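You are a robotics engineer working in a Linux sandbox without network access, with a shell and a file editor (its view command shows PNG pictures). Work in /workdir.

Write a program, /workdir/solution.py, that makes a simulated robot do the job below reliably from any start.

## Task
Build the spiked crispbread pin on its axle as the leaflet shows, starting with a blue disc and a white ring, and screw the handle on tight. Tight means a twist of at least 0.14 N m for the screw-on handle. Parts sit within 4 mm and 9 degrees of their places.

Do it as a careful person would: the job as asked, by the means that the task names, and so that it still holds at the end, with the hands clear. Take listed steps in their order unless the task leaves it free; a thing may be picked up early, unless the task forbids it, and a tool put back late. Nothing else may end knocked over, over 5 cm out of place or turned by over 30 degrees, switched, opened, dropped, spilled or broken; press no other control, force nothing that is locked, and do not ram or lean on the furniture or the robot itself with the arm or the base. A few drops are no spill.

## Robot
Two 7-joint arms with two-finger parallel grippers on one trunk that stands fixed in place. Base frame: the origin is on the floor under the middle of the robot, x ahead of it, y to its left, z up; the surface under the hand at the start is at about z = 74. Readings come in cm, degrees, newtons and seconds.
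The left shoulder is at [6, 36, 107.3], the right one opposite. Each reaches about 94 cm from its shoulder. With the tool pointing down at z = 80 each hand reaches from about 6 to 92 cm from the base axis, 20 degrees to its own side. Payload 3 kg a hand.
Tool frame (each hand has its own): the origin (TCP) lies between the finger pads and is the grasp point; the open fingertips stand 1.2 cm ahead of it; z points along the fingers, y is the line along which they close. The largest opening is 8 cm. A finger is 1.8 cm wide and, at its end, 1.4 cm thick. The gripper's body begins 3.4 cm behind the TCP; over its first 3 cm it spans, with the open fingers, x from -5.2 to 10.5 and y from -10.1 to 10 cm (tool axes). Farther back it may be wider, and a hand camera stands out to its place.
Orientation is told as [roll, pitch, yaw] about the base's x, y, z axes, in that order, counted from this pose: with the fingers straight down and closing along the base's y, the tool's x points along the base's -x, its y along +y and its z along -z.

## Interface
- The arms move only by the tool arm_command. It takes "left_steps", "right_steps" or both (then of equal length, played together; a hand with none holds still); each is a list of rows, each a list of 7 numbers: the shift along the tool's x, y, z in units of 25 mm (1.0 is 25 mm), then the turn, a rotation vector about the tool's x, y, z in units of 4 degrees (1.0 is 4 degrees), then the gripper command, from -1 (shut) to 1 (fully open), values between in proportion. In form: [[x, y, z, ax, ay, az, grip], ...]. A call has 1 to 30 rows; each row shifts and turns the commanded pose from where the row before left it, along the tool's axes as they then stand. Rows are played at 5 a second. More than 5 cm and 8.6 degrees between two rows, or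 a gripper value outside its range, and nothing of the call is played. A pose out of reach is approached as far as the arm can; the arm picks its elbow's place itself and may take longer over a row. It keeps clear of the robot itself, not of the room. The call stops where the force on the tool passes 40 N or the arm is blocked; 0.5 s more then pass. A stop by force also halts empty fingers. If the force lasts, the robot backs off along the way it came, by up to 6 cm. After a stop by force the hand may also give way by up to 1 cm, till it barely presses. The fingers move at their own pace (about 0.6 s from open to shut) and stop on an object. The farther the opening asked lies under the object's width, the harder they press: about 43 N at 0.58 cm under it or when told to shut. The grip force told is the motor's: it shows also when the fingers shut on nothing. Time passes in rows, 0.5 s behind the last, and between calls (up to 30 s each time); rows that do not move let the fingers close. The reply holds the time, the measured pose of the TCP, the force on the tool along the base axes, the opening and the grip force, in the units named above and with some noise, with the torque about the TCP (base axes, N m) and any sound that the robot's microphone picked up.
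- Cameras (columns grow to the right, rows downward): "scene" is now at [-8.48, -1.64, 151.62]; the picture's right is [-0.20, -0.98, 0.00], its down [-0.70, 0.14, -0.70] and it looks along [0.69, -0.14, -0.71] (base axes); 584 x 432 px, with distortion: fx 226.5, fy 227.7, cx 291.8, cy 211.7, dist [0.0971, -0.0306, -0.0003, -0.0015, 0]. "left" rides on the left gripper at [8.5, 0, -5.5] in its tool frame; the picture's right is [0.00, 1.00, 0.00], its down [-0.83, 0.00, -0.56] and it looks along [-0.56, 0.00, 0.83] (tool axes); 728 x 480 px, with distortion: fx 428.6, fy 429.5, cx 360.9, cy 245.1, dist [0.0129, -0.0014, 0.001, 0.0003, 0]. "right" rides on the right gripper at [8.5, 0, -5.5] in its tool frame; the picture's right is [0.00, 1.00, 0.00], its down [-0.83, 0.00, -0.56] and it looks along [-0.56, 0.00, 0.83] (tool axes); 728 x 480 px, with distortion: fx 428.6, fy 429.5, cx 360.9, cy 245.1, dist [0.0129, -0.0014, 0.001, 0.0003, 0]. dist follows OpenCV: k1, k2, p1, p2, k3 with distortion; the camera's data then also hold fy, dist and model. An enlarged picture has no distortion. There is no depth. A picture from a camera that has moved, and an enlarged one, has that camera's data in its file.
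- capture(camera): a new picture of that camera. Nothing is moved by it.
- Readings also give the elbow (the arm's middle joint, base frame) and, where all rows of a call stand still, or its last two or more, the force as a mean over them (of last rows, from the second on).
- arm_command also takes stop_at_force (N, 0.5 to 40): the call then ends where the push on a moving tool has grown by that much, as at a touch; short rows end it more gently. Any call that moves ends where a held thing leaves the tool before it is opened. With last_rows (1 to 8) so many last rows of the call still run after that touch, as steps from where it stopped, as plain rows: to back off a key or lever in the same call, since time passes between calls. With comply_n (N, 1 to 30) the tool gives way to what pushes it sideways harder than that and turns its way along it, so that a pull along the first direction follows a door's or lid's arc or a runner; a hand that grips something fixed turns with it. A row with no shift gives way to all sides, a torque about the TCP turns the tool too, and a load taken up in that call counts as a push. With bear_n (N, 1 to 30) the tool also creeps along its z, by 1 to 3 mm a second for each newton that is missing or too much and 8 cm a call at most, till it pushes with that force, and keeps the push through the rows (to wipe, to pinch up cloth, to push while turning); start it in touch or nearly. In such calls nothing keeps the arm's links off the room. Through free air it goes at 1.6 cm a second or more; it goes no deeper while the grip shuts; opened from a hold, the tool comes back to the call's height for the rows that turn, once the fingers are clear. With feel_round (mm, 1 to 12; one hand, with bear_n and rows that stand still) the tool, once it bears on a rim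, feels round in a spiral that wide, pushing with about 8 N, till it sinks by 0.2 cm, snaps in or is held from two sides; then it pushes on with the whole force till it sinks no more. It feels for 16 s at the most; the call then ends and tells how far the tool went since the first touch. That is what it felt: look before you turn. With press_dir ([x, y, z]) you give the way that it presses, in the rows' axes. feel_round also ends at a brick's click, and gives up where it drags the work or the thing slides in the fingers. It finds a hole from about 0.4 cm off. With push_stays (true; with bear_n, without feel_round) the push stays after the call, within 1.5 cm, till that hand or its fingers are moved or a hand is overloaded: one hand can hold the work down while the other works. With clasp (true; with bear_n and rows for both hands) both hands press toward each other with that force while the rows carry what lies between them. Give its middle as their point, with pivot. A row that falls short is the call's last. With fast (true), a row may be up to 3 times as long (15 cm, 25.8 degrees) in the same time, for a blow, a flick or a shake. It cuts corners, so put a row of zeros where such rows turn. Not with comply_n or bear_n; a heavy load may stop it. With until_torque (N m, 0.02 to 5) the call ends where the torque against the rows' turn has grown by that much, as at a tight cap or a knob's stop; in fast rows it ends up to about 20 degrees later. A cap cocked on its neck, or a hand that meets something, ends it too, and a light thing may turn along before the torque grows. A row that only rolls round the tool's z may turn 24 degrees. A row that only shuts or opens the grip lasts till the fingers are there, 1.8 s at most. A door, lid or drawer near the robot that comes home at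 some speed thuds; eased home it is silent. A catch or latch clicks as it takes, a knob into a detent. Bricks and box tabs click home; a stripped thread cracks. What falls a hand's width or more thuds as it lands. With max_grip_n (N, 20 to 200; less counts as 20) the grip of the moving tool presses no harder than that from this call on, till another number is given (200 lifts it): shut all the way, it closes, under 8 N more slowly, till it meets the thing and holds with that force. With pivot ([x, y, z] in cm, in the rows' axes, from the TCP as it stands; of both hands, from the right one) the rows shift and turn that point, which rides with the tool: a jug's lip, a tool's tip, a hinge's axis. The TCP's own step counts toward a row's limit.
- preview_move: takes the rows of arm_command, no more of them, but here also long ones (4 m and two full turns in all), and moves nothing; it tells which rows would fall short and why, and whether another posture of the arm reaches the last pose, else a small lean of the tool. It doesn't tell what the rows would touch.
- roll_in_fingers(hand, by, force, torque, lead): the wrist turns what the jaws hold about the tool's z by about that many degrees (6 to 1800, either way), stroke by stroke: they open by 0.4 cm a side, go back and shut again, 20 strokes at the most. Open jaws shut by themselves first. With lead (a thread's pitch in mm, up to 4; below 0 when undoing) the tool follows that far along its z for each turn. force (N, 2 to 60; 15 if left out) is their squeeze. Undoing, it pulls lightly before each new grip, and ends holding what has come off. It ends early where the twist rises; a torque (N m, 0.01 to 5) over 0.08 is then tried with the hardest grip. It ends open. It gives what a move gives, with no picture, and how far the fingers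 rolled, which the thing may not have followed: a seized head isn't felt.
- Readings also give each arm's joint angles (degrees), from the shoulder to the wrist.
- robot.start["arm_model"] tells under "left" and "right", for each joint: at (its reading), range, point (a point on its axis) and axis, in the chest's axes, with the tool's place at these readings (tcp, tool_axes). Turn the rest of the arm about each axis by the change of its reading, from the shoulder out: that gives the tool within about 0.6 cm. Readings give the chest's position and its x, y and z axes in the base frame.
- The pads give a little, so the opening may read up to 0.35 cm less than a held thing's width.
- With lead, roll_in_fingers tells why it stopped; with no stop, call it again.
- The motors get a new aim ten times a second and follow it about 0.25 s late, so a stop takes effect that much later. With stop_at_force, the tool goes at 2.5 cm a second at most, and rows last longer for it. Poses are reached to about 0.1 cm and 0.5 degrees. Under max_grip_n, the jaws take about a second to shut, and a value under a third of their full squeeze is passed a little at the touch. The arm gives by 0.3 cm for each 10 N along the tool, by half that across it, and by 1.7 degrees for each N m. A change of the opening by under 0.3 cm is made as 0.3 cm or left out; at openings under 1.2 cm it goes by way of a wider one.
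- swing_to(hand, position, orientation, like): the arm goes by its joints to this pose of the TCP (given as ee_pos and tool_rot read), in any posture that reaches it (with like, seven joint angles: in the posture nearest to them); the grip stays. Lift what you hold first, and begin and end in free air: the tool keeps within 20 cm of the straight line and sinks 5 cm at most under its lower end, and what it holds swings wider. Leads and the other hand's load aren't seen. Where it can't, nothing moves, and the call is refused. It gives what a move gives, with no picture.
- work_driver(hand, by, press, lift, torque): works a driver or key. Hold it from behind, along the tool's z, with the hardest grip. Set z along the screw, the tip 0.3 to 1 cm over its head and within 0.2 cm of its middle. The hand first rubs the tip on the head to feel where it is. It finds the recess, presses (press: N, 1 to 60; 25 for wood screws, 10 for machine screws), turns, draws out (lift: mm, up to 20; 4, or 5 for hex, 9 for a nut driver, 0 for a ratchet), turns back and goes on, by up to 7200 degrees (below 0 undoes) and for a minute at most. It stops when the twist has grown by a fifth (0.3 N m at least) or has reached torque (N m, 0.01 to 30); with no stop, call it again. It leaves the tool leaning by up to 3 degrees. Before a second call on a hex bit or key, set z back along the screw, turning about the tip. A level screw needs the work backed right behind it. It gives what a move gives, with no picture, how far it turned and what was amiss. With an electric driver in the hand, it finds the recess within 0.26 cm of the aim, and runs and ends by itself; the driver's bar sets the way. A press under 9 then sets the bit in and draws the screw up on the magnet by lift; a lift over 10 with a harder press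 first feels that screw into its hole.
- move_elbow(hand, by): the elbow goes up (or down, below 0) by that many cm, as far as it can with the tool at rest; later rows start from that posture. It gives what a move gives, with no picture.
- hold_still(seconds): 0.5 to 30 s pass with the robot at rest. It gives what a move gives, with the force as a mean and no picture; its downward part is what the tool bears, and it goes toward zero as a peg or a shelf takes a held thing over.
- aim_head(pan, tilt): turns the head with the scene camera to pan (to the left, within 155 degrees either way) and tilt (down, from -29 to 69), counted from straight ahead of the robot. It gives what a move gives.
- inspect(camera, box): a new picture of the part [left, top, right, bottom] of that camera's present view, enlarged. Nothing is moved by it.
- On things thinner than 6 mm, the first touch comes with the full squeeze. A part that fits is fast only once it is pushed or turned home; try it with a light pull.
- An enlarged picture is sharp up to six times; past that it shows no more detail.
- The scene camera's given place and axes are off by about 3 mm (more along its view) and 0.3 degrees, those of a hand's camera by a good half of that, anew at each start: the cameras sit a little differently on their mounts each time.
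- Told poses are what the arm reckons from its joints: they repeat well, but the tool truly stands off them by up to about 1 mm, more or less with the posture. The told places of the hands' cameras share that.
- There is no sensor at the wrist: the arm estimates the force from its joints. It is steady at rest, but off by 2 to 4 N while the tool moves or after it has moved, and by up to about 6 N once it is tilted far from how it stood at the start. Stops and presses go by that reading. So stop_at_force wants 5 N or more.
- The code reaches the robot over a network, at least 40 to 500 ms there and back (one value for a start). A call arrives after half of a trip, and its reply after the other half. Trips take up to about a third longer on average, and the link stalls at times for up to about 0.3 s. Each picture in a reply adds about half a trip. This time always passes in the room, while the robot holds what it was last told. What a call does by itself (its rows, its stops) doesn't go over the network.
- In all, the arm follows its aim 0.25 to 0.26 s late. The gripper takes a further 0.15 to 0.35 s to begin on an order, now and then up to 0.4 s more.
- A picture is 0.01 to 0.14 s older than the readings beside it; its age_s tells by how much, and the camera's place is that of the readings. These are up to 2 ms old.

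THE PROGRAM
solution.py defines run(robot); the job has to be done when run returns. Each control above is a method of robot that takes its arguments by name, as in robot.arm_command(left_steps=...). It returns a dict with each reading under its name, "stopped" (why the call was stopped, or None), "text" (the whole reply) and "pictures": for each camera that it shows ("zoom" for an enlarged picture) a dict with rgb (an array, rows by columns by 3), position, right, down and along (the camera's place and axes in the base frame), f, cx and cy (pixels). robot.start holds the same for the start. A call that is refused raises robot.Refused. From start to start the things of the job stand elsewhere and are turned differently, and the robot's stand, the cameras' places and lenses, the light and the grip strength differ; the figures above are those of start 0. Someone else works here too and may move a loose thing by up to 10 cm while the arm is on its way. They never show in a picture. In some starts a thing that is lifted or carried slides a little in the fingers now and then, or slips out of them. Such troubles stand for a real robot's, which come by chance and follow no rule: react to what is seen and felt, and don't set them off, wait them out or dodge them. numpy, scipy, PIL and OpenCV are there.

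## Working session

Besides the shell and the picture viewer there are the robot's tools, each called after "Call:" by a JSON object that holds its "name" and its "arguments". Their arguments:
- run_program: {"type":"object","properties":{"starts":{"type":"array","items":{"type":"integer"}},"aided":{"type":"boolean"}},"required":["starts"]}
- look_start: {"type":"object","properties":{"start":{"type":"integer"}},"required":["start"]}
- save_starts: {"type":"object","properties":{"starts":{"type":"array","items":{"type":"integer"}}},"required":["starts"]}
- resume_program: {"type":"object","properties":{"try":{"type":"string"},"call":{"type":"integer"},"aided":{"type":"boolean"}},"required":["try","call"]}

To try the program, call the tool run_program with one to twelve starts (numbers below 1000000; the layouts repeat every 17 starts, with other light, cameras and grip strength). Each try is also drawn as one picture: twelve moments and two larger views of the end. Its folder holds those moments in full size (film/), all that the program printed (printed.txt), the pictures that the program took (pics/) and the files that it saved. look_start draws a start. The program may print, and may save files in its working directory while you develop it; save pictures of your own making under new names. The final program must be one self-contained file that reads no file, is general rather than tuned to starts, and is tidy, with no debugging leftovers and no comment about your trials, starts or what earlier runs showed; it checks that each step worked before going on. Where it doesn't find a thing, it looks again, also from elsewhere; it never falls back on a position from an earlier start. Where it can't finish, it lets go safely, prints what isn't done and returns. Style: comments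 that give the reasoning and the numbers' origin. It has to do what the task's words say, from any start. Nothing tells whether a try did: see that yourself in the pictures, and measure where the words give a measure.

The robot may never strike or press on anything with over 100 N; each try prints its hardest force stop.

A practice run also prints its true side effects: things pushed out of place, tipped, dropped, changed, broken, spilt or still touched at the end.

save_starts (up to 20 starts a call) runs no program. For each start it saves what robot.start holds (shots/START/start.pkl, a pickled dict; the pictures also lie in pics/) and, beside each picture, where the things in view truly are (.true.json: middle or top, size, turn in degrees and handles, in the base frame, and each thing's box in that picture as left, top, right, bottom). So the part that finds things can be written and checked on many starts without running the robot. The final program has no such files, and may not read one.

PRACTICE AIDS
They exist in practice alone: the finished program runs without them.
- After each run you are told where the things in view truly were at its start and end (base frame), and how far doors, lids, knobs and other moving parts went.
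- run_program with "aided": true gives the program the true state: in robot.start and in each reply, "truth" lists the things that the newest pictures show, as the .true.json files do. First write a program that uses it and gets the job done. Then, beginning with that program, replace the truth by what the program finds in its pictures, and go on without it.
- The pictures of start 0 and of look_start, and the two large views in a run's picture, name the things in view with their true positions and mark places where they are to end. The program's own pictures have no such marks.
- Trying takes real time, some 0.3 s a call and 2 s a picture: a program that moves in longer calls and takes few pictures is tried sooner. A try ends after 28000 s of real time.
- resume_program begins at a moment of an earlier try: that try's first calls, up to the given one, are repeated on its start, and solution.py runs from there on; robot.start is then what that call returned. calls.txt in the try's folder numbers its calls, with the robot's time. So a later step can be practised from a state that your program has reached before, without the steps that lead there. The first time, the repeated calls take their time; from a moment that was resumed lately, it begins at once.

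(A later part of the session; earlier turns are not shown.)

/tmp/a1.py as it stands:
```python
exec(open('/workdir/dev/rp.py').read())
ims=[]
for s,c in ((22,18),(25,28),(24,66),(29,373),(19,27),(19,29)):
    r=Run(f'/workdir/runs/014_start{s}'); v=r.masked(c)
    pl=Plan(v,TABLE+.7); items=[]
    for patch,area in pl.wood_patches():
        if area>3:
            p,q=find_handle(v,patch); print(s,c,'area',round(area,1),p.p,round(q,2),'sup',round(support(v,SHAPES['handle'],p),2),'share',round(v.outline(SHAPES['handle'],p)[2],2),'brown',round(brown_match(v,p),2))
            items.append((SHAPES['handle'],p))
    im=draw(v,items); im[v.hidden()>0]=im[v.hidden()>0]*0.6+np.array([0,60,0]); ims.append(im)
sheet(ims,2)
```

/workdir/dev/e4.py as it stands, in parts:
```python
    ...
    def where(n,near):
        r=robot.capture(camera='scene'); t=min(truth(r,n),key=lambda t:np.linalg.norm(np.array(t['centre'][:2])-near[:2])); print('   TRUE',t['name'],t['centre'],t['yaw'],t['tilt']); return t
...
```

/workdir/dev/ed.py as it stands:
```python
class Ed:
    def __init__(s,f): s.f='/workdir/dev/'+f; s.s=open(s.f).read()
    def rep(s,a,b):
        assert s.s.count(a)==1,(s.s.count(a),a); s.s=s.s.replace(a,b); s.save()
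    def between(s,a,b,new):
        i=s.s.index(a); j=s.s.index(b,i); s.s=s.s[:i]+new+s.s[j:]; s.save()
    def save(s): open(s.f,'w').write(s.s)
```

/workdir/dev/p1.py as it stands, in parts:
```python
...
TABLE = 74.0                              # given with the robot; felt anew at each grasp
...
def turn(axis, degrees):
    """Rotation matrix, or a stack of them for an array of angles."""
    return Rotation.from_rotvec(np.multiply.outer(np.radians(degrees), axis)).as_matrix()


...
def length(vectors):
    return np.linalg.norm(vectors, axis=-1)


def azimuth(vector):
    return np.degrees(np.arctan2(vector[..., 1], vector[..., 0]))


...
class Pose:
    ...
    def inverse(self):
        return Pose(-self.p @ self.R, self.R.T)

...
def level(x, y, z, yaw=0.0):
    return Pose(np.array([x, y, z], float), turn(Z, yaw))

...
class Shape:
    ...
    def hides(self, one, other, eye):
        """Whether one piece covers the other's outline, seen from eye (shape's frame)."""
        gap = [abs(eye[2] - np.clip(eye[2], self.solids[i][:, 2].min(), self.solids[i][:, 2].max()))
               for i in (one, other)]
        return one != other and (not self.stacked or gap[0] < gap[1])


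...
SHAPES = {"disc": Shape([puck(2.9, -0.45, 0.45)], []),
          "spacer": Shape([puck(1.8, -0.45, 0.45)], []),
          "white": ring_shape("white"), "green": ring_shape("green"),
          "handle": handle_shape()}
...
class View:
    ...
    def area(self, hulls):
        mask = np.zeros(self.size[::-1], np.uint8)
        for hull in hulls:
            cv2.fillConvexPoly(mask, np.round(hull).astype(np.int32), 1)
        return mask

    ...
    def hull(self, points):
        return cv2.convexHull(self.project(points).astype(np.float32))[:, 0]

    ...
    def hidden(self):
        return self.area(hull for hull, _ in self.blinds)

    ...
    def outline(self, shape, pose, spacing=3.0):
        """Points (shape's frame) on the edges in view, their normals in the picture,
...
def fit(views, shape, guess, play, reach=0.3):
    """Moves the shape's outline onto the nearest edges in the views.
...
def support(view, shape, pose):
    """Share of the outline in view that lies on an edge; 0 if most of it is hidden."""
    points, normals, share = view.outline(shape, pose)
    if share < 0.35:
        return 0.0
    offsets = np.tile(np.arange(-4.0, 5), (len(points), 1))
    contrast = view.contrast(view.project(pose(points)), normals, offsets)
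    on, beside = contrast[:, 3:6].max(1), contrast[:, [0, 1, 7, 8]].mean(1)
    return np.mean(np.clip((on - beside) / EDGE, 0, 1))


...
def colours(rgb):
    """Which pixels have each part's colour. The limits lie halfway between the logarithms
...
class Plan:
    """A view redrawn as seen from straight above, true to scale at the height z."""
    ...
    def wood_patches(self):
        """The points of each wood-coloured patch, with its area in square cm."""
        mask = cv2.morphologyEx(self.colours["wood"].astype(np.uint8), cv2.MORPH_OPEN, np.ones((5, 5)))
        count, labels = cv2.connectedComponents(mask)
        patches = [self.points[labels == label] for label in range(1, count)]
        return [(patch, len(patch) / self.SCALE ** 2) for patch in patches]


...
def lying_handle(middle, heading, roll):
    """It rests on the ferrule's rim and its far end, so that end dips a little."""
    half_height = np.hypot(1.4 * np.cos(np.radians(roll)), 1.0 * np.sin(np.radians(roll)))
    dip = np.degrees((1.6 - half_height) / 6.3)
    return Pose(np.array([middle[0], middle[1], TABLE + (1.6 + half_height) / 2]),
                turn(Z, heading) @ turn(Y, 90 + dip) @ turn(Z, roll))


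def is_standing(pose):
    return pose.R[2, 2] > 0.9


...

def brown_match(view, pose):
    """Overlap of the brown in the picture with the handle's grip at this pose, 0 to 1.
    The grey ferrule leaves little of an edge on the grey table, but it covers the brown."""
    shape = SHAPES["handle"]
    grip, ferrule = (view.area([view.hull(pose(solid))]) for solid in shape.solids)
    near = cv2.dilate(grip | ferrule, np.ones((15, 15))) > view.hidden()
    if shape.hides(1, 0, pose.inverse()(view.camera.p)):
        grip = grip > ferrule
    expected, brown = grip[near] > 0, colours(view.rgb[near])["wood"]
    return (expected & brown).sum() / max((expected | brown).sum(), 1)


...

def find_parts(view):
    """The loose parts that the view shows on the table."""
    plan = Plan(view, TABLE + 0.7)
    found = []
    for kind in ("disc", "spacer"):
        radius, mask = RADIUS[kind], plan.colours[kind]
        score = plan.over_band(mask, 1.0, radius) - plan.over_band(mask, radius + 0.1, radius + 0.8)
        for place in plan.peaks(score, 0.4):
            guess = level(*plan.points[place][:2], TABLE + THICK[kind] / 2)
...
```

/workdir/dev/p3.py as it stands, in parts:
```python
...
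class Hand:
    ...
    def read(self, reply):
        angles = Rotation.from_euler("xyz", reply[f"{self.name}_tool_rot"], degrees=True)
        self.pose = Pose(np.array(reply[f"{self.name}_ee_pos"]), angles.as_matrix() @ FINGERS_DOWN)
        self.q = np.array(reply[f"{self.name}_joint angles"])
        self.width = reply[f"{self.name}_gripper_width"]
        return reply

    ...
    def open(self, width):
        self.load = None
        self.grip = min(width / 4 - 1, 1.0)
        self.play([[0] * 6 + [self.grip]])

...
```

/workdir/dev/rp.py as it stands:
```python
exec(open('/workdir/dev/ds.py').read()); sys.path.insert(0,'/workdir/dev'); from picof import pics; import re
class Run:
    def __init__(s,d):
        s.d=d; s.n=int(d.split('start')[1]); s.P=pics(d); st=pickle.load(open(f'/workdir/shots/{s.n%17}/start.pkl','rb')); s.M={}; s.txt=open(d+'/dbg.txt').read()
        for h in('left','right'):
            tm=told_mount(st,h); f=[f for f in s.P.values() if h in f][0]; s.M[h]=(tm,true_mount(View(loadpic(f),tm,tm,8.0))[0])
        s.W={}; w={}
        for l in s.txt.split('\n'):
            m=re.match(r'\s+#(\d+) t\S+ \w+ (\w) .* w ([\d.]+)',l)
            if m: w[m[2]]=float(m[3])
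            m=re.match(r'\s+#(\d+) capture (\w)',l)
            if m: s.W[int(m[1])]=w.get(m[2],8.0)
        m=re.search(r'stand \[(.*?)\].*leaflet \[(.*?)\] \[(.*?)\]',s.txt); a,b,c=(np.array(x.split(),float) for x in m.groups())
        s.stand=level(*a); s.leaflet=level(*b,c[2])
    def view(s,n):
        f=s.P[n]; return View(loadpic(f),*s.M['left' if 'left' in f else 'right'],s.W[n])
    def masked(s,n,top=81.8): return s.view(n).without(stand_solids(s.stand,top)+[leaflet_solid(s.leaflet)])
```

View /workdir/pics/m1.png

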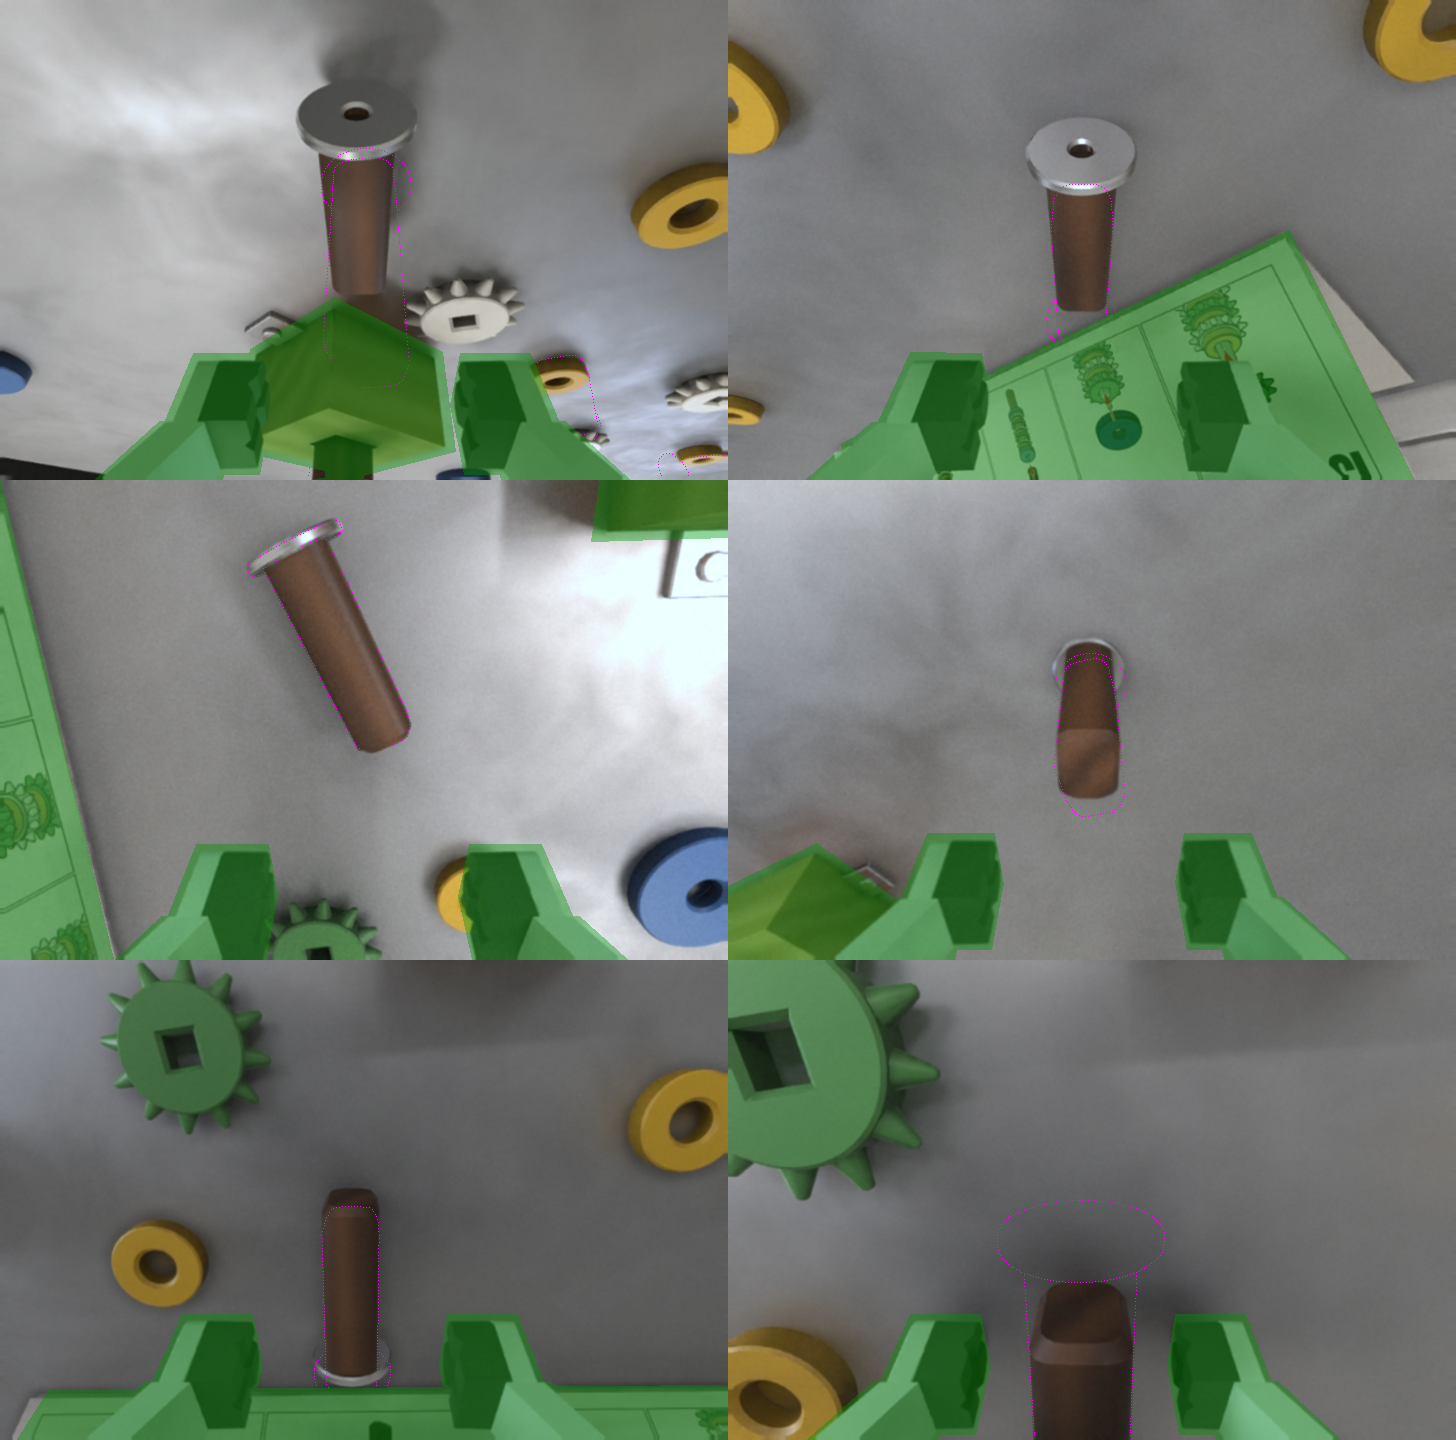

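```bash
cd /workdir && cat dev/plan_test.py; grep -n "^> \|^< [a-z_]* !!\|^< survey\|^< measure" runs/014_start23/dbg.txt | grep -v check_load | head -40 | cut -c1-200
```

```text
exec(open('/workdir/dev/ds.py').read()); exec(open('/workdir/dev/p2.py').read())
from types import SimpleNamespace as NS
LF={0:(24.1,2,-3),1:(23.3,-5,-2),2:(22.5,-.3,-4.5),3:(21.4,7,1),4:(22.8,6.3,-3),5:(24.4,-4,2),6:(24.4,-5,2.5),7:(23.5,3,-2),8:(24.1,-2.4,-2),9:(20.4,2,-5.5),10:(21.1,-2,-.5),11:(22.1,8,-3),12:(23.9,-10.3,2.5),13:(22.8,1.6,6.5),14:(24.9,0,-1),15:(22.7,-1.3,-2.5),16:(24.2,9.7,0)}
def setup(s):
    st=pickle.load(open(f'/workdir/shots/{s}/start.pkl','rb')); T=things(s); r=Room()
    for t in T:
        k=KIND[t['name']]; c=t['centre']
        if k=='axle': r.stand=level(c[0],c[1],74)
        else: r.parts.append(Part(k,lying_handle(c,t['yaw'],0) if k=='handle' else level(*c,t['yaw']),30))
    r.leaflet=level(r.stand.p[0]+LF[s][0],r.stand.p[1]+LF[s][1],74,LF[s][2])
    return r,[NS(name=h,arm=Arm(h,st)) for h in('left','right')]
def desc(w):
    if not w: return 'NONE'
    e=Rotation.from_matrix(w.goal.R@FINGERS_DOWN).as_euler('xyz',degrees=True)
    return f'{w.hand.name[0]} room {w.room:.1f} m {w.merit:.1f} rpy {np.round(e)} q3 {w.entry[2]:.0f}'+(f' shift {w.shift[:2]}' if w.shift is not None else '')
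if __name__=='__main__':
  for s in map(int,sys.argv[1:]):
    r,H=setup(s); full=copy.copy(r); full.stack_top=94.7
    B=[h for h in H if length((r.stand.p-h.arm.shoulder)[:2])<76]
    print(s,len(r.parts),[h.name for h in B])
    for rnd in range(3):
      left=[]
      for p in sorted(r.parts,key=lambda p:p.pose.p[0]):
        w=find_way(full,B,*grasps(p.kind,p.pose),opening(p.kind),p)
        if w and w.room>1.2: continue
        t=time.time(); out=f'  {p.kind} {(p.pose.p-r.stand.p)[:2]} '
        w=find_way(r,H,*grasps(p.kind,p.pose,True),opening(p.kind),p)
        if w and w.room>1.2:
            sp=free_spots(r,p); po=[Pose(np.r_[x[:2],p.pose.p[2]],turn(Z,a)@p.pose.R) for x in sp for a in range(0,360,45)]; e=ease_of_grasp(full,B,p.kind,po,p)
            out+='carry '+desc(w)+f' to {po[e.argmax()].p[:2]} {e.max():.1f}'; p.pose=po[e.argmax()]
        else:
            d=find_drag(r,full,H,p); out+='drag '+desc(d)+(' (carry: '+desc(w)+')' if w else '')
            if d: p.pose=p.pose+d.shift
            else: left.append(p)
        print(out,f'{time.time()-t:.0f}s',flush=True)
      if not left: break
1:> survey
10:< survey stand [71.81  4.86 74.  ] [ 0.   0.  -0.3] leaflet [95.81  0.26 74.  ] [0.  0.  3.5] parts 14 mounts [array([ 8.45,  0.06, -5.33]), array([ 8.17,  0.12, -5.31])]
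11:> measure_axle
16:< measure_axle ['[71.96  4.98 74.01] [ 0.   0.  -0.1]', 'None'] parts 14
17:> add disc
18:> pick handle@[ 59.11 -34.52  75.47] way(right [ 59.11 -34.52  75.47] [ 0.   0.  29.5] room 3.0 shift None)
32:> put_down  
44:> pick spacer@[ 67.43 -31.51  74.38] way(right [ 67.43 -31.51  75.3 ] [0. 0. 0.] room 3.0 shift None)
57:> put_down  
69:> drag spacer@[79.04 -4.49 74.41] way(right [77.68 -8.06 76.72] [  7.  15. 150.] room 3.0 shift [-1.04 -3.86  0.  ])
80:> pick spacer@[78.18 -7.76 74.38] way(right [78.18 -7.76 75.3 ] [  0.   0. -30.] room 3.0 shift None)
94:> put_down  
95:< put_down !! Trouble('there is no room to put the spacer down')
96:> recover
97:> put_down  
98:< put_down !! Trouble('there is no room to put the spacer down')
99:< recover !! Trouble('there is no room to put the spacer down')
100:< add !! Trouble('there is no room to put the spacer down')
101:> recover
102:> put_down  
103:< put_down !! Trouble('there is no room to put the spacer down')
104:< recover !! Trouble('there is no room to put the spacer down')
105:> recover
106:> put_down  
107:< put_down !! Trouble('there is no room to put the spacer down')
108:< recover !! Trouble('there is no room to put the spacer down')
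109:> recover
110:> put_down  
111:< put_down !! Trouble('there is no room to put the spacer down')
112:< recover !! Trouble('there is no room to put the spacer down')
113:> recover
114:> put_down  
115:< put_down !! Trouble('there is no room to put the spacer down')
116:< recover !! Trouble('there is no room to put the spacer down')
117:> recover
118:> put_down  
119:< put_down !! Trouble('there is no room to put the spacer down')
120:< recover !! Trouble('there is no room to put the spacer down')
121:> recover
122:> put_down  
```

View /workdir/runs/014_start23/film.png

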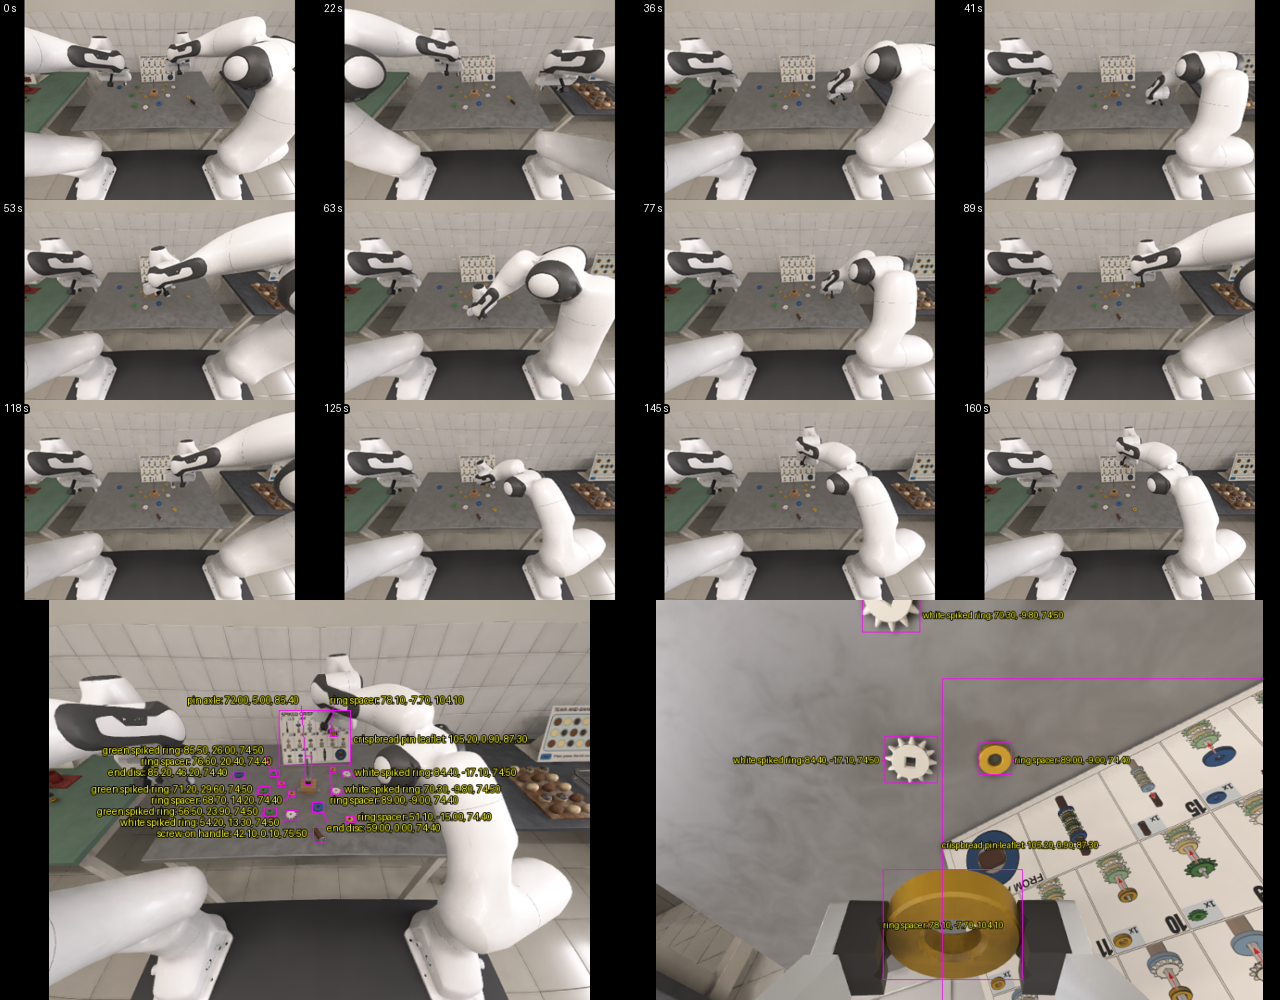

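```bash
cd /workdir && ls runs/014_start22/pics | head -8; cat /tmp/t5.py | head -40; nproc
```

```text
000_left.json
000_left.png
000_right.json
000_right.png
000_scene.json
000_scene.png
002_left.json
002_left.png
exec(open('/workdir/dev/ds.py').read())
ims=[]
for s in (0,4,5,9,11,12,15,16):
    st,log=pickle.load(open(f'runs/007_start{s}/log.pkl','rb')); T=things(s)
    ax=np.array([t for t in T if t['name']=='pin axle'][0]['centre'])
    M={}
    for l in log:
        if l[0]=='near': tm=told_mount(st,l[1]); M[l[1]]=(tm,true_mount(View(l[2],tm,tm,7.99))[0])
    V=[View(l[2],*M[l[1]],7.99) for l in log if l[0] in('near','far')]
    t0=time.time(); R=[find_stand(v) for v in V]; t1=time.time()
    print(s,'stand',[r and f'{(r[0].p-ax)[:2]} {r[1]:.2f}' for r in R],f'{t1-t0:.1f}s')
    stand=level(ax[0],ax[1],74); lf,q=find_leaflet(V[2:],stand); L=LEAF[s]
    print('  leaflet',(lf.inverse()(np.array([L[0],L[1],74])))[:2],round(azimuth(lf.R[:,0])-L[2]-90,1),round(q,2),f'{time.time()-t1:.1f}s')
    seen=set(); t0=time.time(); E=[]
    for v in V:
        P=find_parts(v.without(stand_solids(stand,81.8)+[leaflet_solid(lf)]))
        for p in P:
            i=min(range(len(T)),key=lambda i:length((T[i]['centre']-p.pose.p)[:2])); t=T[i]; e=length((t['centre']-p.pose.p)[:2]); seen.add(i)
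            dy=wrap(part_yaw(p)-t['yaw'],360 if p.kind=='handle' else 90) if p.kind in RINGS+('handle',) else 0
            q=support(v,SHAPES[p.kind],p.pose); E.append((e,q))
            if e>.45 or KIND[t['name']]!=p.kind or abs(dy)>4 or q<.75: print('   !',p.kind,p.pose.p,t['name'],round(e,2),round(dy,1),round(q,2),round(p.distance))
        if s in(0,12): ims.append(draw(v,[(SHAPES[p.kind],p.pose) for p in P]+[(Shape([leaflet_face(*grid([-21,21],[0,20]))],[]),lf)])[::1,::1])
    print('  missing',[(T[i]['name'],T[i]['centre']) for i in range(len(T)) if i not in seen and 'axle' not in T[i]['name']],np.mean(E,0),f'{time.time()-t0:.1f}s')
sheet([ims[i] for i in(2,3,6,7)],2)
2
```

```bash
cd /workdir && cat > /tmp/e1.py <<'E'
import sys; sys.path.insert(0,'/workdir/dev')
from ed import Ed
e=Ed('p1.py')
e.between('def brown_match(view, pose):','def find_parts(view):','''def grip_area(view, pose):
    """Where a handle at this pose is brown in the picture.
    The grey ferrule leaves little of an edge on the grey table, but it covers the brown."""
    shape = SHAPES["handle"]
    grip, ferrule = (view.area([view.hull(pose(solid))]) for solid in shape.solids)
    return grip > ferrule * shape.hides(1, 0, pose.inverse()(view.camera.p))


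def brown_match(view, pose):
    """Overlap of the brown in the picture with the handle's grip at this pose, 0 to 1."""
    expected = grip_area(view, pose)
    near = cv2.dilate(expected.astype(np.uint8), np.ones((21, 21))) > view.hidden()
    expected, brown = expected[near], colours(view.rgb[near])["wood"]
    return (expected & brown).sum() / max((expected | brown).sum(), 1)


def slide_onto(view, worth, pose, heading):
    """Slides and turns the handle on the table until its grip covers the most of an image's worth."""
    def gain(candidate):
        return worth[grip_area(view, candidate)].sum()

    along, across = turn(Z, heading).T[:2]
    best = gain(pose)
    for step in (1.6, 0.8, 0.4, 0.2):
        for shift, degrees in 2 * [(along, 0), (across / 2, 0), (0, 10)]:
            for way in (step, -step):
                while gain(moved := Pose(pose.p + way * shift, turn(Z, way * degrees) @ pose.R)) > best:
                    pose, best = moved, gain(moved)
    return pose


def find_handle(view, patch):
    """Fits the handle to a brown patch: lying either way round and on any side, or standing."""
    middle = patch.mean(0)
    heading = azimuth(np.linalg.svd((patch - middle)[:, :2], full_matrices=False)[2][0])
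    # The patch was drawn at the flat parts' height; the handle's middle is higher on that line of sight.
    sight = middle - view.camera.p
    lying, standing = (view.camera.p + sight * (TABLE + z - view.camera.p[2]) / sight[2] for z in (1.5, 3.5))
    ways = [lying_handle(lying, heading + end, roll) for end in (0, 180) for roll in (0, 90)]
    ways += [level(*standing, heading + yaw) for yaw in (0, 60, 120)]
    worth = np.where(colours(view.rgb)["wood"], 1, -1) * (view.hidden() == 0)
    results = []
    for way in ways:
        pose = slide_onto(view, worth, way, heading)
        pose, _ = fit([view], SHAPES["handle"], pose, [0.5, 0.5, 0.05, 0, 0, 20], 0.5)
        lean = 0 if is_standing(pose) else 2
        pose, quality = fit([view], SHAPES["handle"], pose, [0.5, 0.5, 0.1, lean, lean, 20])
        results.append((pose, quality, brown_match(view, pose)))
    pose, quality, _ = max(results, key=lambda result: result[1] + 2 * result[2])
    # A mere piece of it would fit in many ways.
    return pose, quality * (view.outline(SHAPES["handle"], pose)[2] > 0.6)


''')
e.rep('''    """Share of the outline in view that lies on an edge; 0 if most of it is hidden."""
    points, normals, share = view.outline(shape, pose)
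    if share < 0.35:''','''    """Share of the outline in view that lies on an edge; 0 if too little of it shows to tell."""
    points, normals, share = view.outline(shape, pose)
    if share < 0.35 and len(points) < 80:''')
E
python3 /tmp/e1.py; python3 --version; sed -i 's/for s,c in ((22,18)/t0=time.time()\nfor s,c in ((22,18)/; s/^sheet(ims,2)/print(time.time()-t0); sheet([cv2.resize(i,None,fx=.6,fy=.6,interpolation=cv2.INTER_AREA) for i in ims],3)/' /tmp/a1.py; python3 /tmp/a1.py
```

```text
Python 3.13.15
22 18 area 3.5 [ 44.36 -23.37  75.5 ] 0.0 sup 0.0 share 0.06 brown 1.0
22 18 area 23.4 [72.47 -1.09 75.54] 0.9 sup 0.9 share 1.0 brown 0.87
22 18 area 5.4 [ 71.15 -16.6   75.3 ] 0.55 sup 0.55 share 0.77 brown 0.5
22 18 area 9.7 [ 76.2 -47.7  75.5] 0.0 sup 0.0 share 0.0 brown 0.0
25 28 area 16.4 [79.69 14.02 75.46] 0.93 sup 0.93 share 1.0 brown 0.94
24 66 area 16.8 [79.49 -2.6  75.41] 0.96 sup 0.96 share 1.0 brown 0.96
29 373 area 22.9 [51.17 14.83 77.37] 0.88 sup 0.88 share 1.0 brown 0.96
19 27 area 18.6 [ 72.33 -10.8   75.37] 0.95 sup 0.95 share 1.0 brown 0.95
19 29 area 10.1 [ 72.3  -10.81  75.48] 0.0 sup 0.98 share 0.32 brown 0.94
3.6240005493164062
```

```bash
cd /workdir && cat > /tmp/a2.py <<'E'
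exec(open('/workdir/dev/rp.py').read())
for d in sys.argv[1:]:
    r=Run(d); out=[]; last=None; bad=[]
    lines=r.txt.split('\n')
    for i,l in enumerate(lines):
        m=re.match(r'\s+#(\d+) capture',l)
        if not m or 'fit[pick]' in lines[i+1] or 'fit[check_load]' in lines[i+1]: continue
        c=int(m[1])
        if c not in r.P or ('19' in d[-2:] or '22' in d[-2:]) and len(out)>25: continue
        v=r.masked(c,95)
        for patch,area in Plan(v,TABLE+.7).wood_patches():
            if 7<area<45:
                p,q=find_handle(v,patch); b=brown_match(v,p); sh=v.outline(SHAPES['handle'],p)[2]
                out.append((c,p,q,b,length(p.p-v.camera.p),sh))
    print(d); grp=[]
    for c,p,q,b,dist,sh in out:
        if q<=0.55 or b<=.5:
            if q>0: bad.append(f'#{c}{p.p[:2].round(0)}q{q:.2f}b{b:.2f}')
            continue
        key=np.r_[p.p,3*p.R[:,2]]
        for g in grp:
            if length(g[0]-key)<.9: g[1].append((c,q,b,dist)); break
        else: grp.append((key,[(c,q,b,dist)]))
    for k,g in grp:
        g=np.array(g); print('  ',k[:3].round(1),(k[3:]/3).round(1),'n',len(g),'calls',int(g[0,0]),int(g[-1,0]),'q',g[:,1].min().round(2),'b',g[:,2].min().round(2),g[:,2].max().round(2),'d',g[:,3].min().round())
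    print('   rej',' '.join(bad),flush=True)
E
(python3 /tmp/a2.py runs/013_start{0,4,16} runs/014_start{18,19} > /tmp/o1.txt 2>&1 & python3 /tmp/a2.py runs/014_start{22,23,24,25,27,29} > /tmp/o2.txt 2>&1; wait); cat /tmp/o1.txt /tmp/o2.txt
```

```text
runs/013_start0
   [ 78.9 -30.1  75.5] [-0.8 -0.6 -0. ] n 7 calls 6 107 q 0.87 b 0.91 0.98 d 16.0
   [41.8  0.1 75.4] [ 0.6 -0.8 -0. ] n 4 calls 120 428 q 0.85 b 0.89 0.95 d 15.0
   [51.2  3.  77.5] [0. 0. 1.] n 2 calls 444 447 q 0.82 b 0.92 0.96 d 16.0
   rej #212[64. -8.]q0.14b0.86
runs/013_start4
   [ 80.6 -25.9  75.5] [-0.5 -0.8 -0. ] n 13 calls 6 177 q 0.82 b 0.93 0.96 d 16.0
   [45.   5.8 75.4] [ 0.6  0.8 -0. ] n 2 calls 192 338 q 0.95 b 0.95 0.95 d 15.0
   [45.   6.  77.4] [0. 0. 1.] n 1 calls 355 355 q 0.92 b 0.95 0.95 d 16.0
   rej 
runs/013_start16
   [ 82.1 -14.9  75.5] [-1.  -0.3 -0. ] n 7 calls 8 75 q 0.8 b 0.87 0.96 d 17.0
   [ 78.5 -15.8  75.4] [-1.  -0.3 -0. ] n 16 calls 80 349 q 0.84 b 0.91 0.96 d 13.0
   [48.1  0.2 77.5] [0. 0. 1.] n 2 calls 367 371 q 0.86 b 0.87 0.97 d 16.0
   rej #501[92.  3.]q0.43b0.80
runs/014_start18
   [ 61.2 -46.4  75.4] [ 0.3 -0.9 -0. ] n 4 calls 6 282 q 0.89 b 0.68 0.96 d 17.0
   [44.9  9.2 77.5] [0. 0. 1.] n 2 calls 300 304 q 0.79 b 0.91 0.94 d 16.0
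   rej #17[68. -8.]q0.28b0.80 #22[66. -4.]q0.26b0.73 #126[ 54. -12.]q0.34b0.76 #415[ 82. -12.]q0.42b0.81
runs/014_start19
   [ 72.2 -10.7  75.5] [-1.   0.1 -0. ] n 20 calls 6 134 q 0.86 b 0.85 0.95 d 17.0
   rej 
runs/014_start22
   [72.6 -1.3 75.3] [-0.7 -0.7 -0.1] n 18 calls 8 175 q 0.8 b 0.87 0.96 d 14.0
   rej #115[ 69. -41.]q0.40b0.03 #135[ 72. -40.]q0.57b0.19
runs/014_start23
   [ 59.  -34.4  75.5] [ 0.9  0.5 -0. ] n 3 calls 2 15 q 0.87 b 0.92 0.95 d 15.0
   [42.2  0.1 75.4] [ 0.9  0.5 -0. ] n 1 calls 30 30 q 0.86 b 0.96 0.96 d 15.0
   rej 
runs/014_start24
   [79.5 -2.8 75.5] [-0.4  0.9 -0. ] n 9 calls 8 387 q 0.85 b 0.92 0.97 d 15.0
   [44.9 -0.4 77.5] [0. 0. 1.] n 2 calls 406 410 q 0.8 b 0.89 0.95 d 16.0
   rej #49[79.  1.]q0.43b0.57 #54[79.  1.]q0.52b0.59 #206[58. -9.]q0.24b0.86
runs/014_start25
   [79.6 14.  75.5] [ 0.7 -0.7 -0. ] n 36 calls 6 271 q 0.86 b 0.91 0.97 d 15.0
   [80.1 13.7 75.5] [-0.7  0.7 -0. ] n 1 calls 79 79 q 0.74 b 0.93 0.93 d 61.0
   [63.  32.9 75.5] [ 0.7 -0.7 -0. ] n 4 calls 286 495 q 0.89 b 0.95 0.96 d 16.0
   [51.  23.9 77.4] [0. 0. 1.] n 1 calls 511 511 q 0.93 b 0.96 0.96 d 16.0
   [82.7  1.9 75.3] [-0.1  1.  -0.1] n 1 calls 634 634 q 0.61 b 0.75 0.75 d 46.0
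   rej 
runs/014_start27
   [80.3 -5.3 75.5] [-1.   0.2 -0. ] n 3 calls 6 29 q 0.81 b 0.9 0.94 d 15.0
   [ 54.  -24.1  75.4] [ 0.5 -0.8 -0. ] n 4 calls 43 315 q 0.83 b 0.88 0.96 d 16.0
   [42.1  0.  77.5] [0. 0. 1.] n 2 calls 333 336 q 0.83 b 0.89 0.94 d 16.0
   rej #115[60. -0.]q0.22b0.78
runs/014_start29
   [ 67.2 -18.4  75.4] [ 1.   0.1 -0. ] n 4 calls 6 39 q 0.89 b 0.89 0.95 d 17.0
   [ 60.  -33.   75.4] [-0.8  0.6 -0. ] n 14 calls 52 352 q 0.57 b 0.86 0.93 d 17.0
   [51.2 14.8 77.4] [0. 0. 1.] n 3 calls 373 379 q 0.87 b 0.89 0.96 d 17.0
   [ 76.7 -11.1  75.3] [-0.1  1.  -0.1] n 1 calls 484 484 q 0.6 b 0.88 0.88 d 46.0
   rej #33[ 48. -10.]q0.22b0.80 #115[ 49. -11.]q0.24b0.80 #289[ 61. -35.]q0.33b0.79
```

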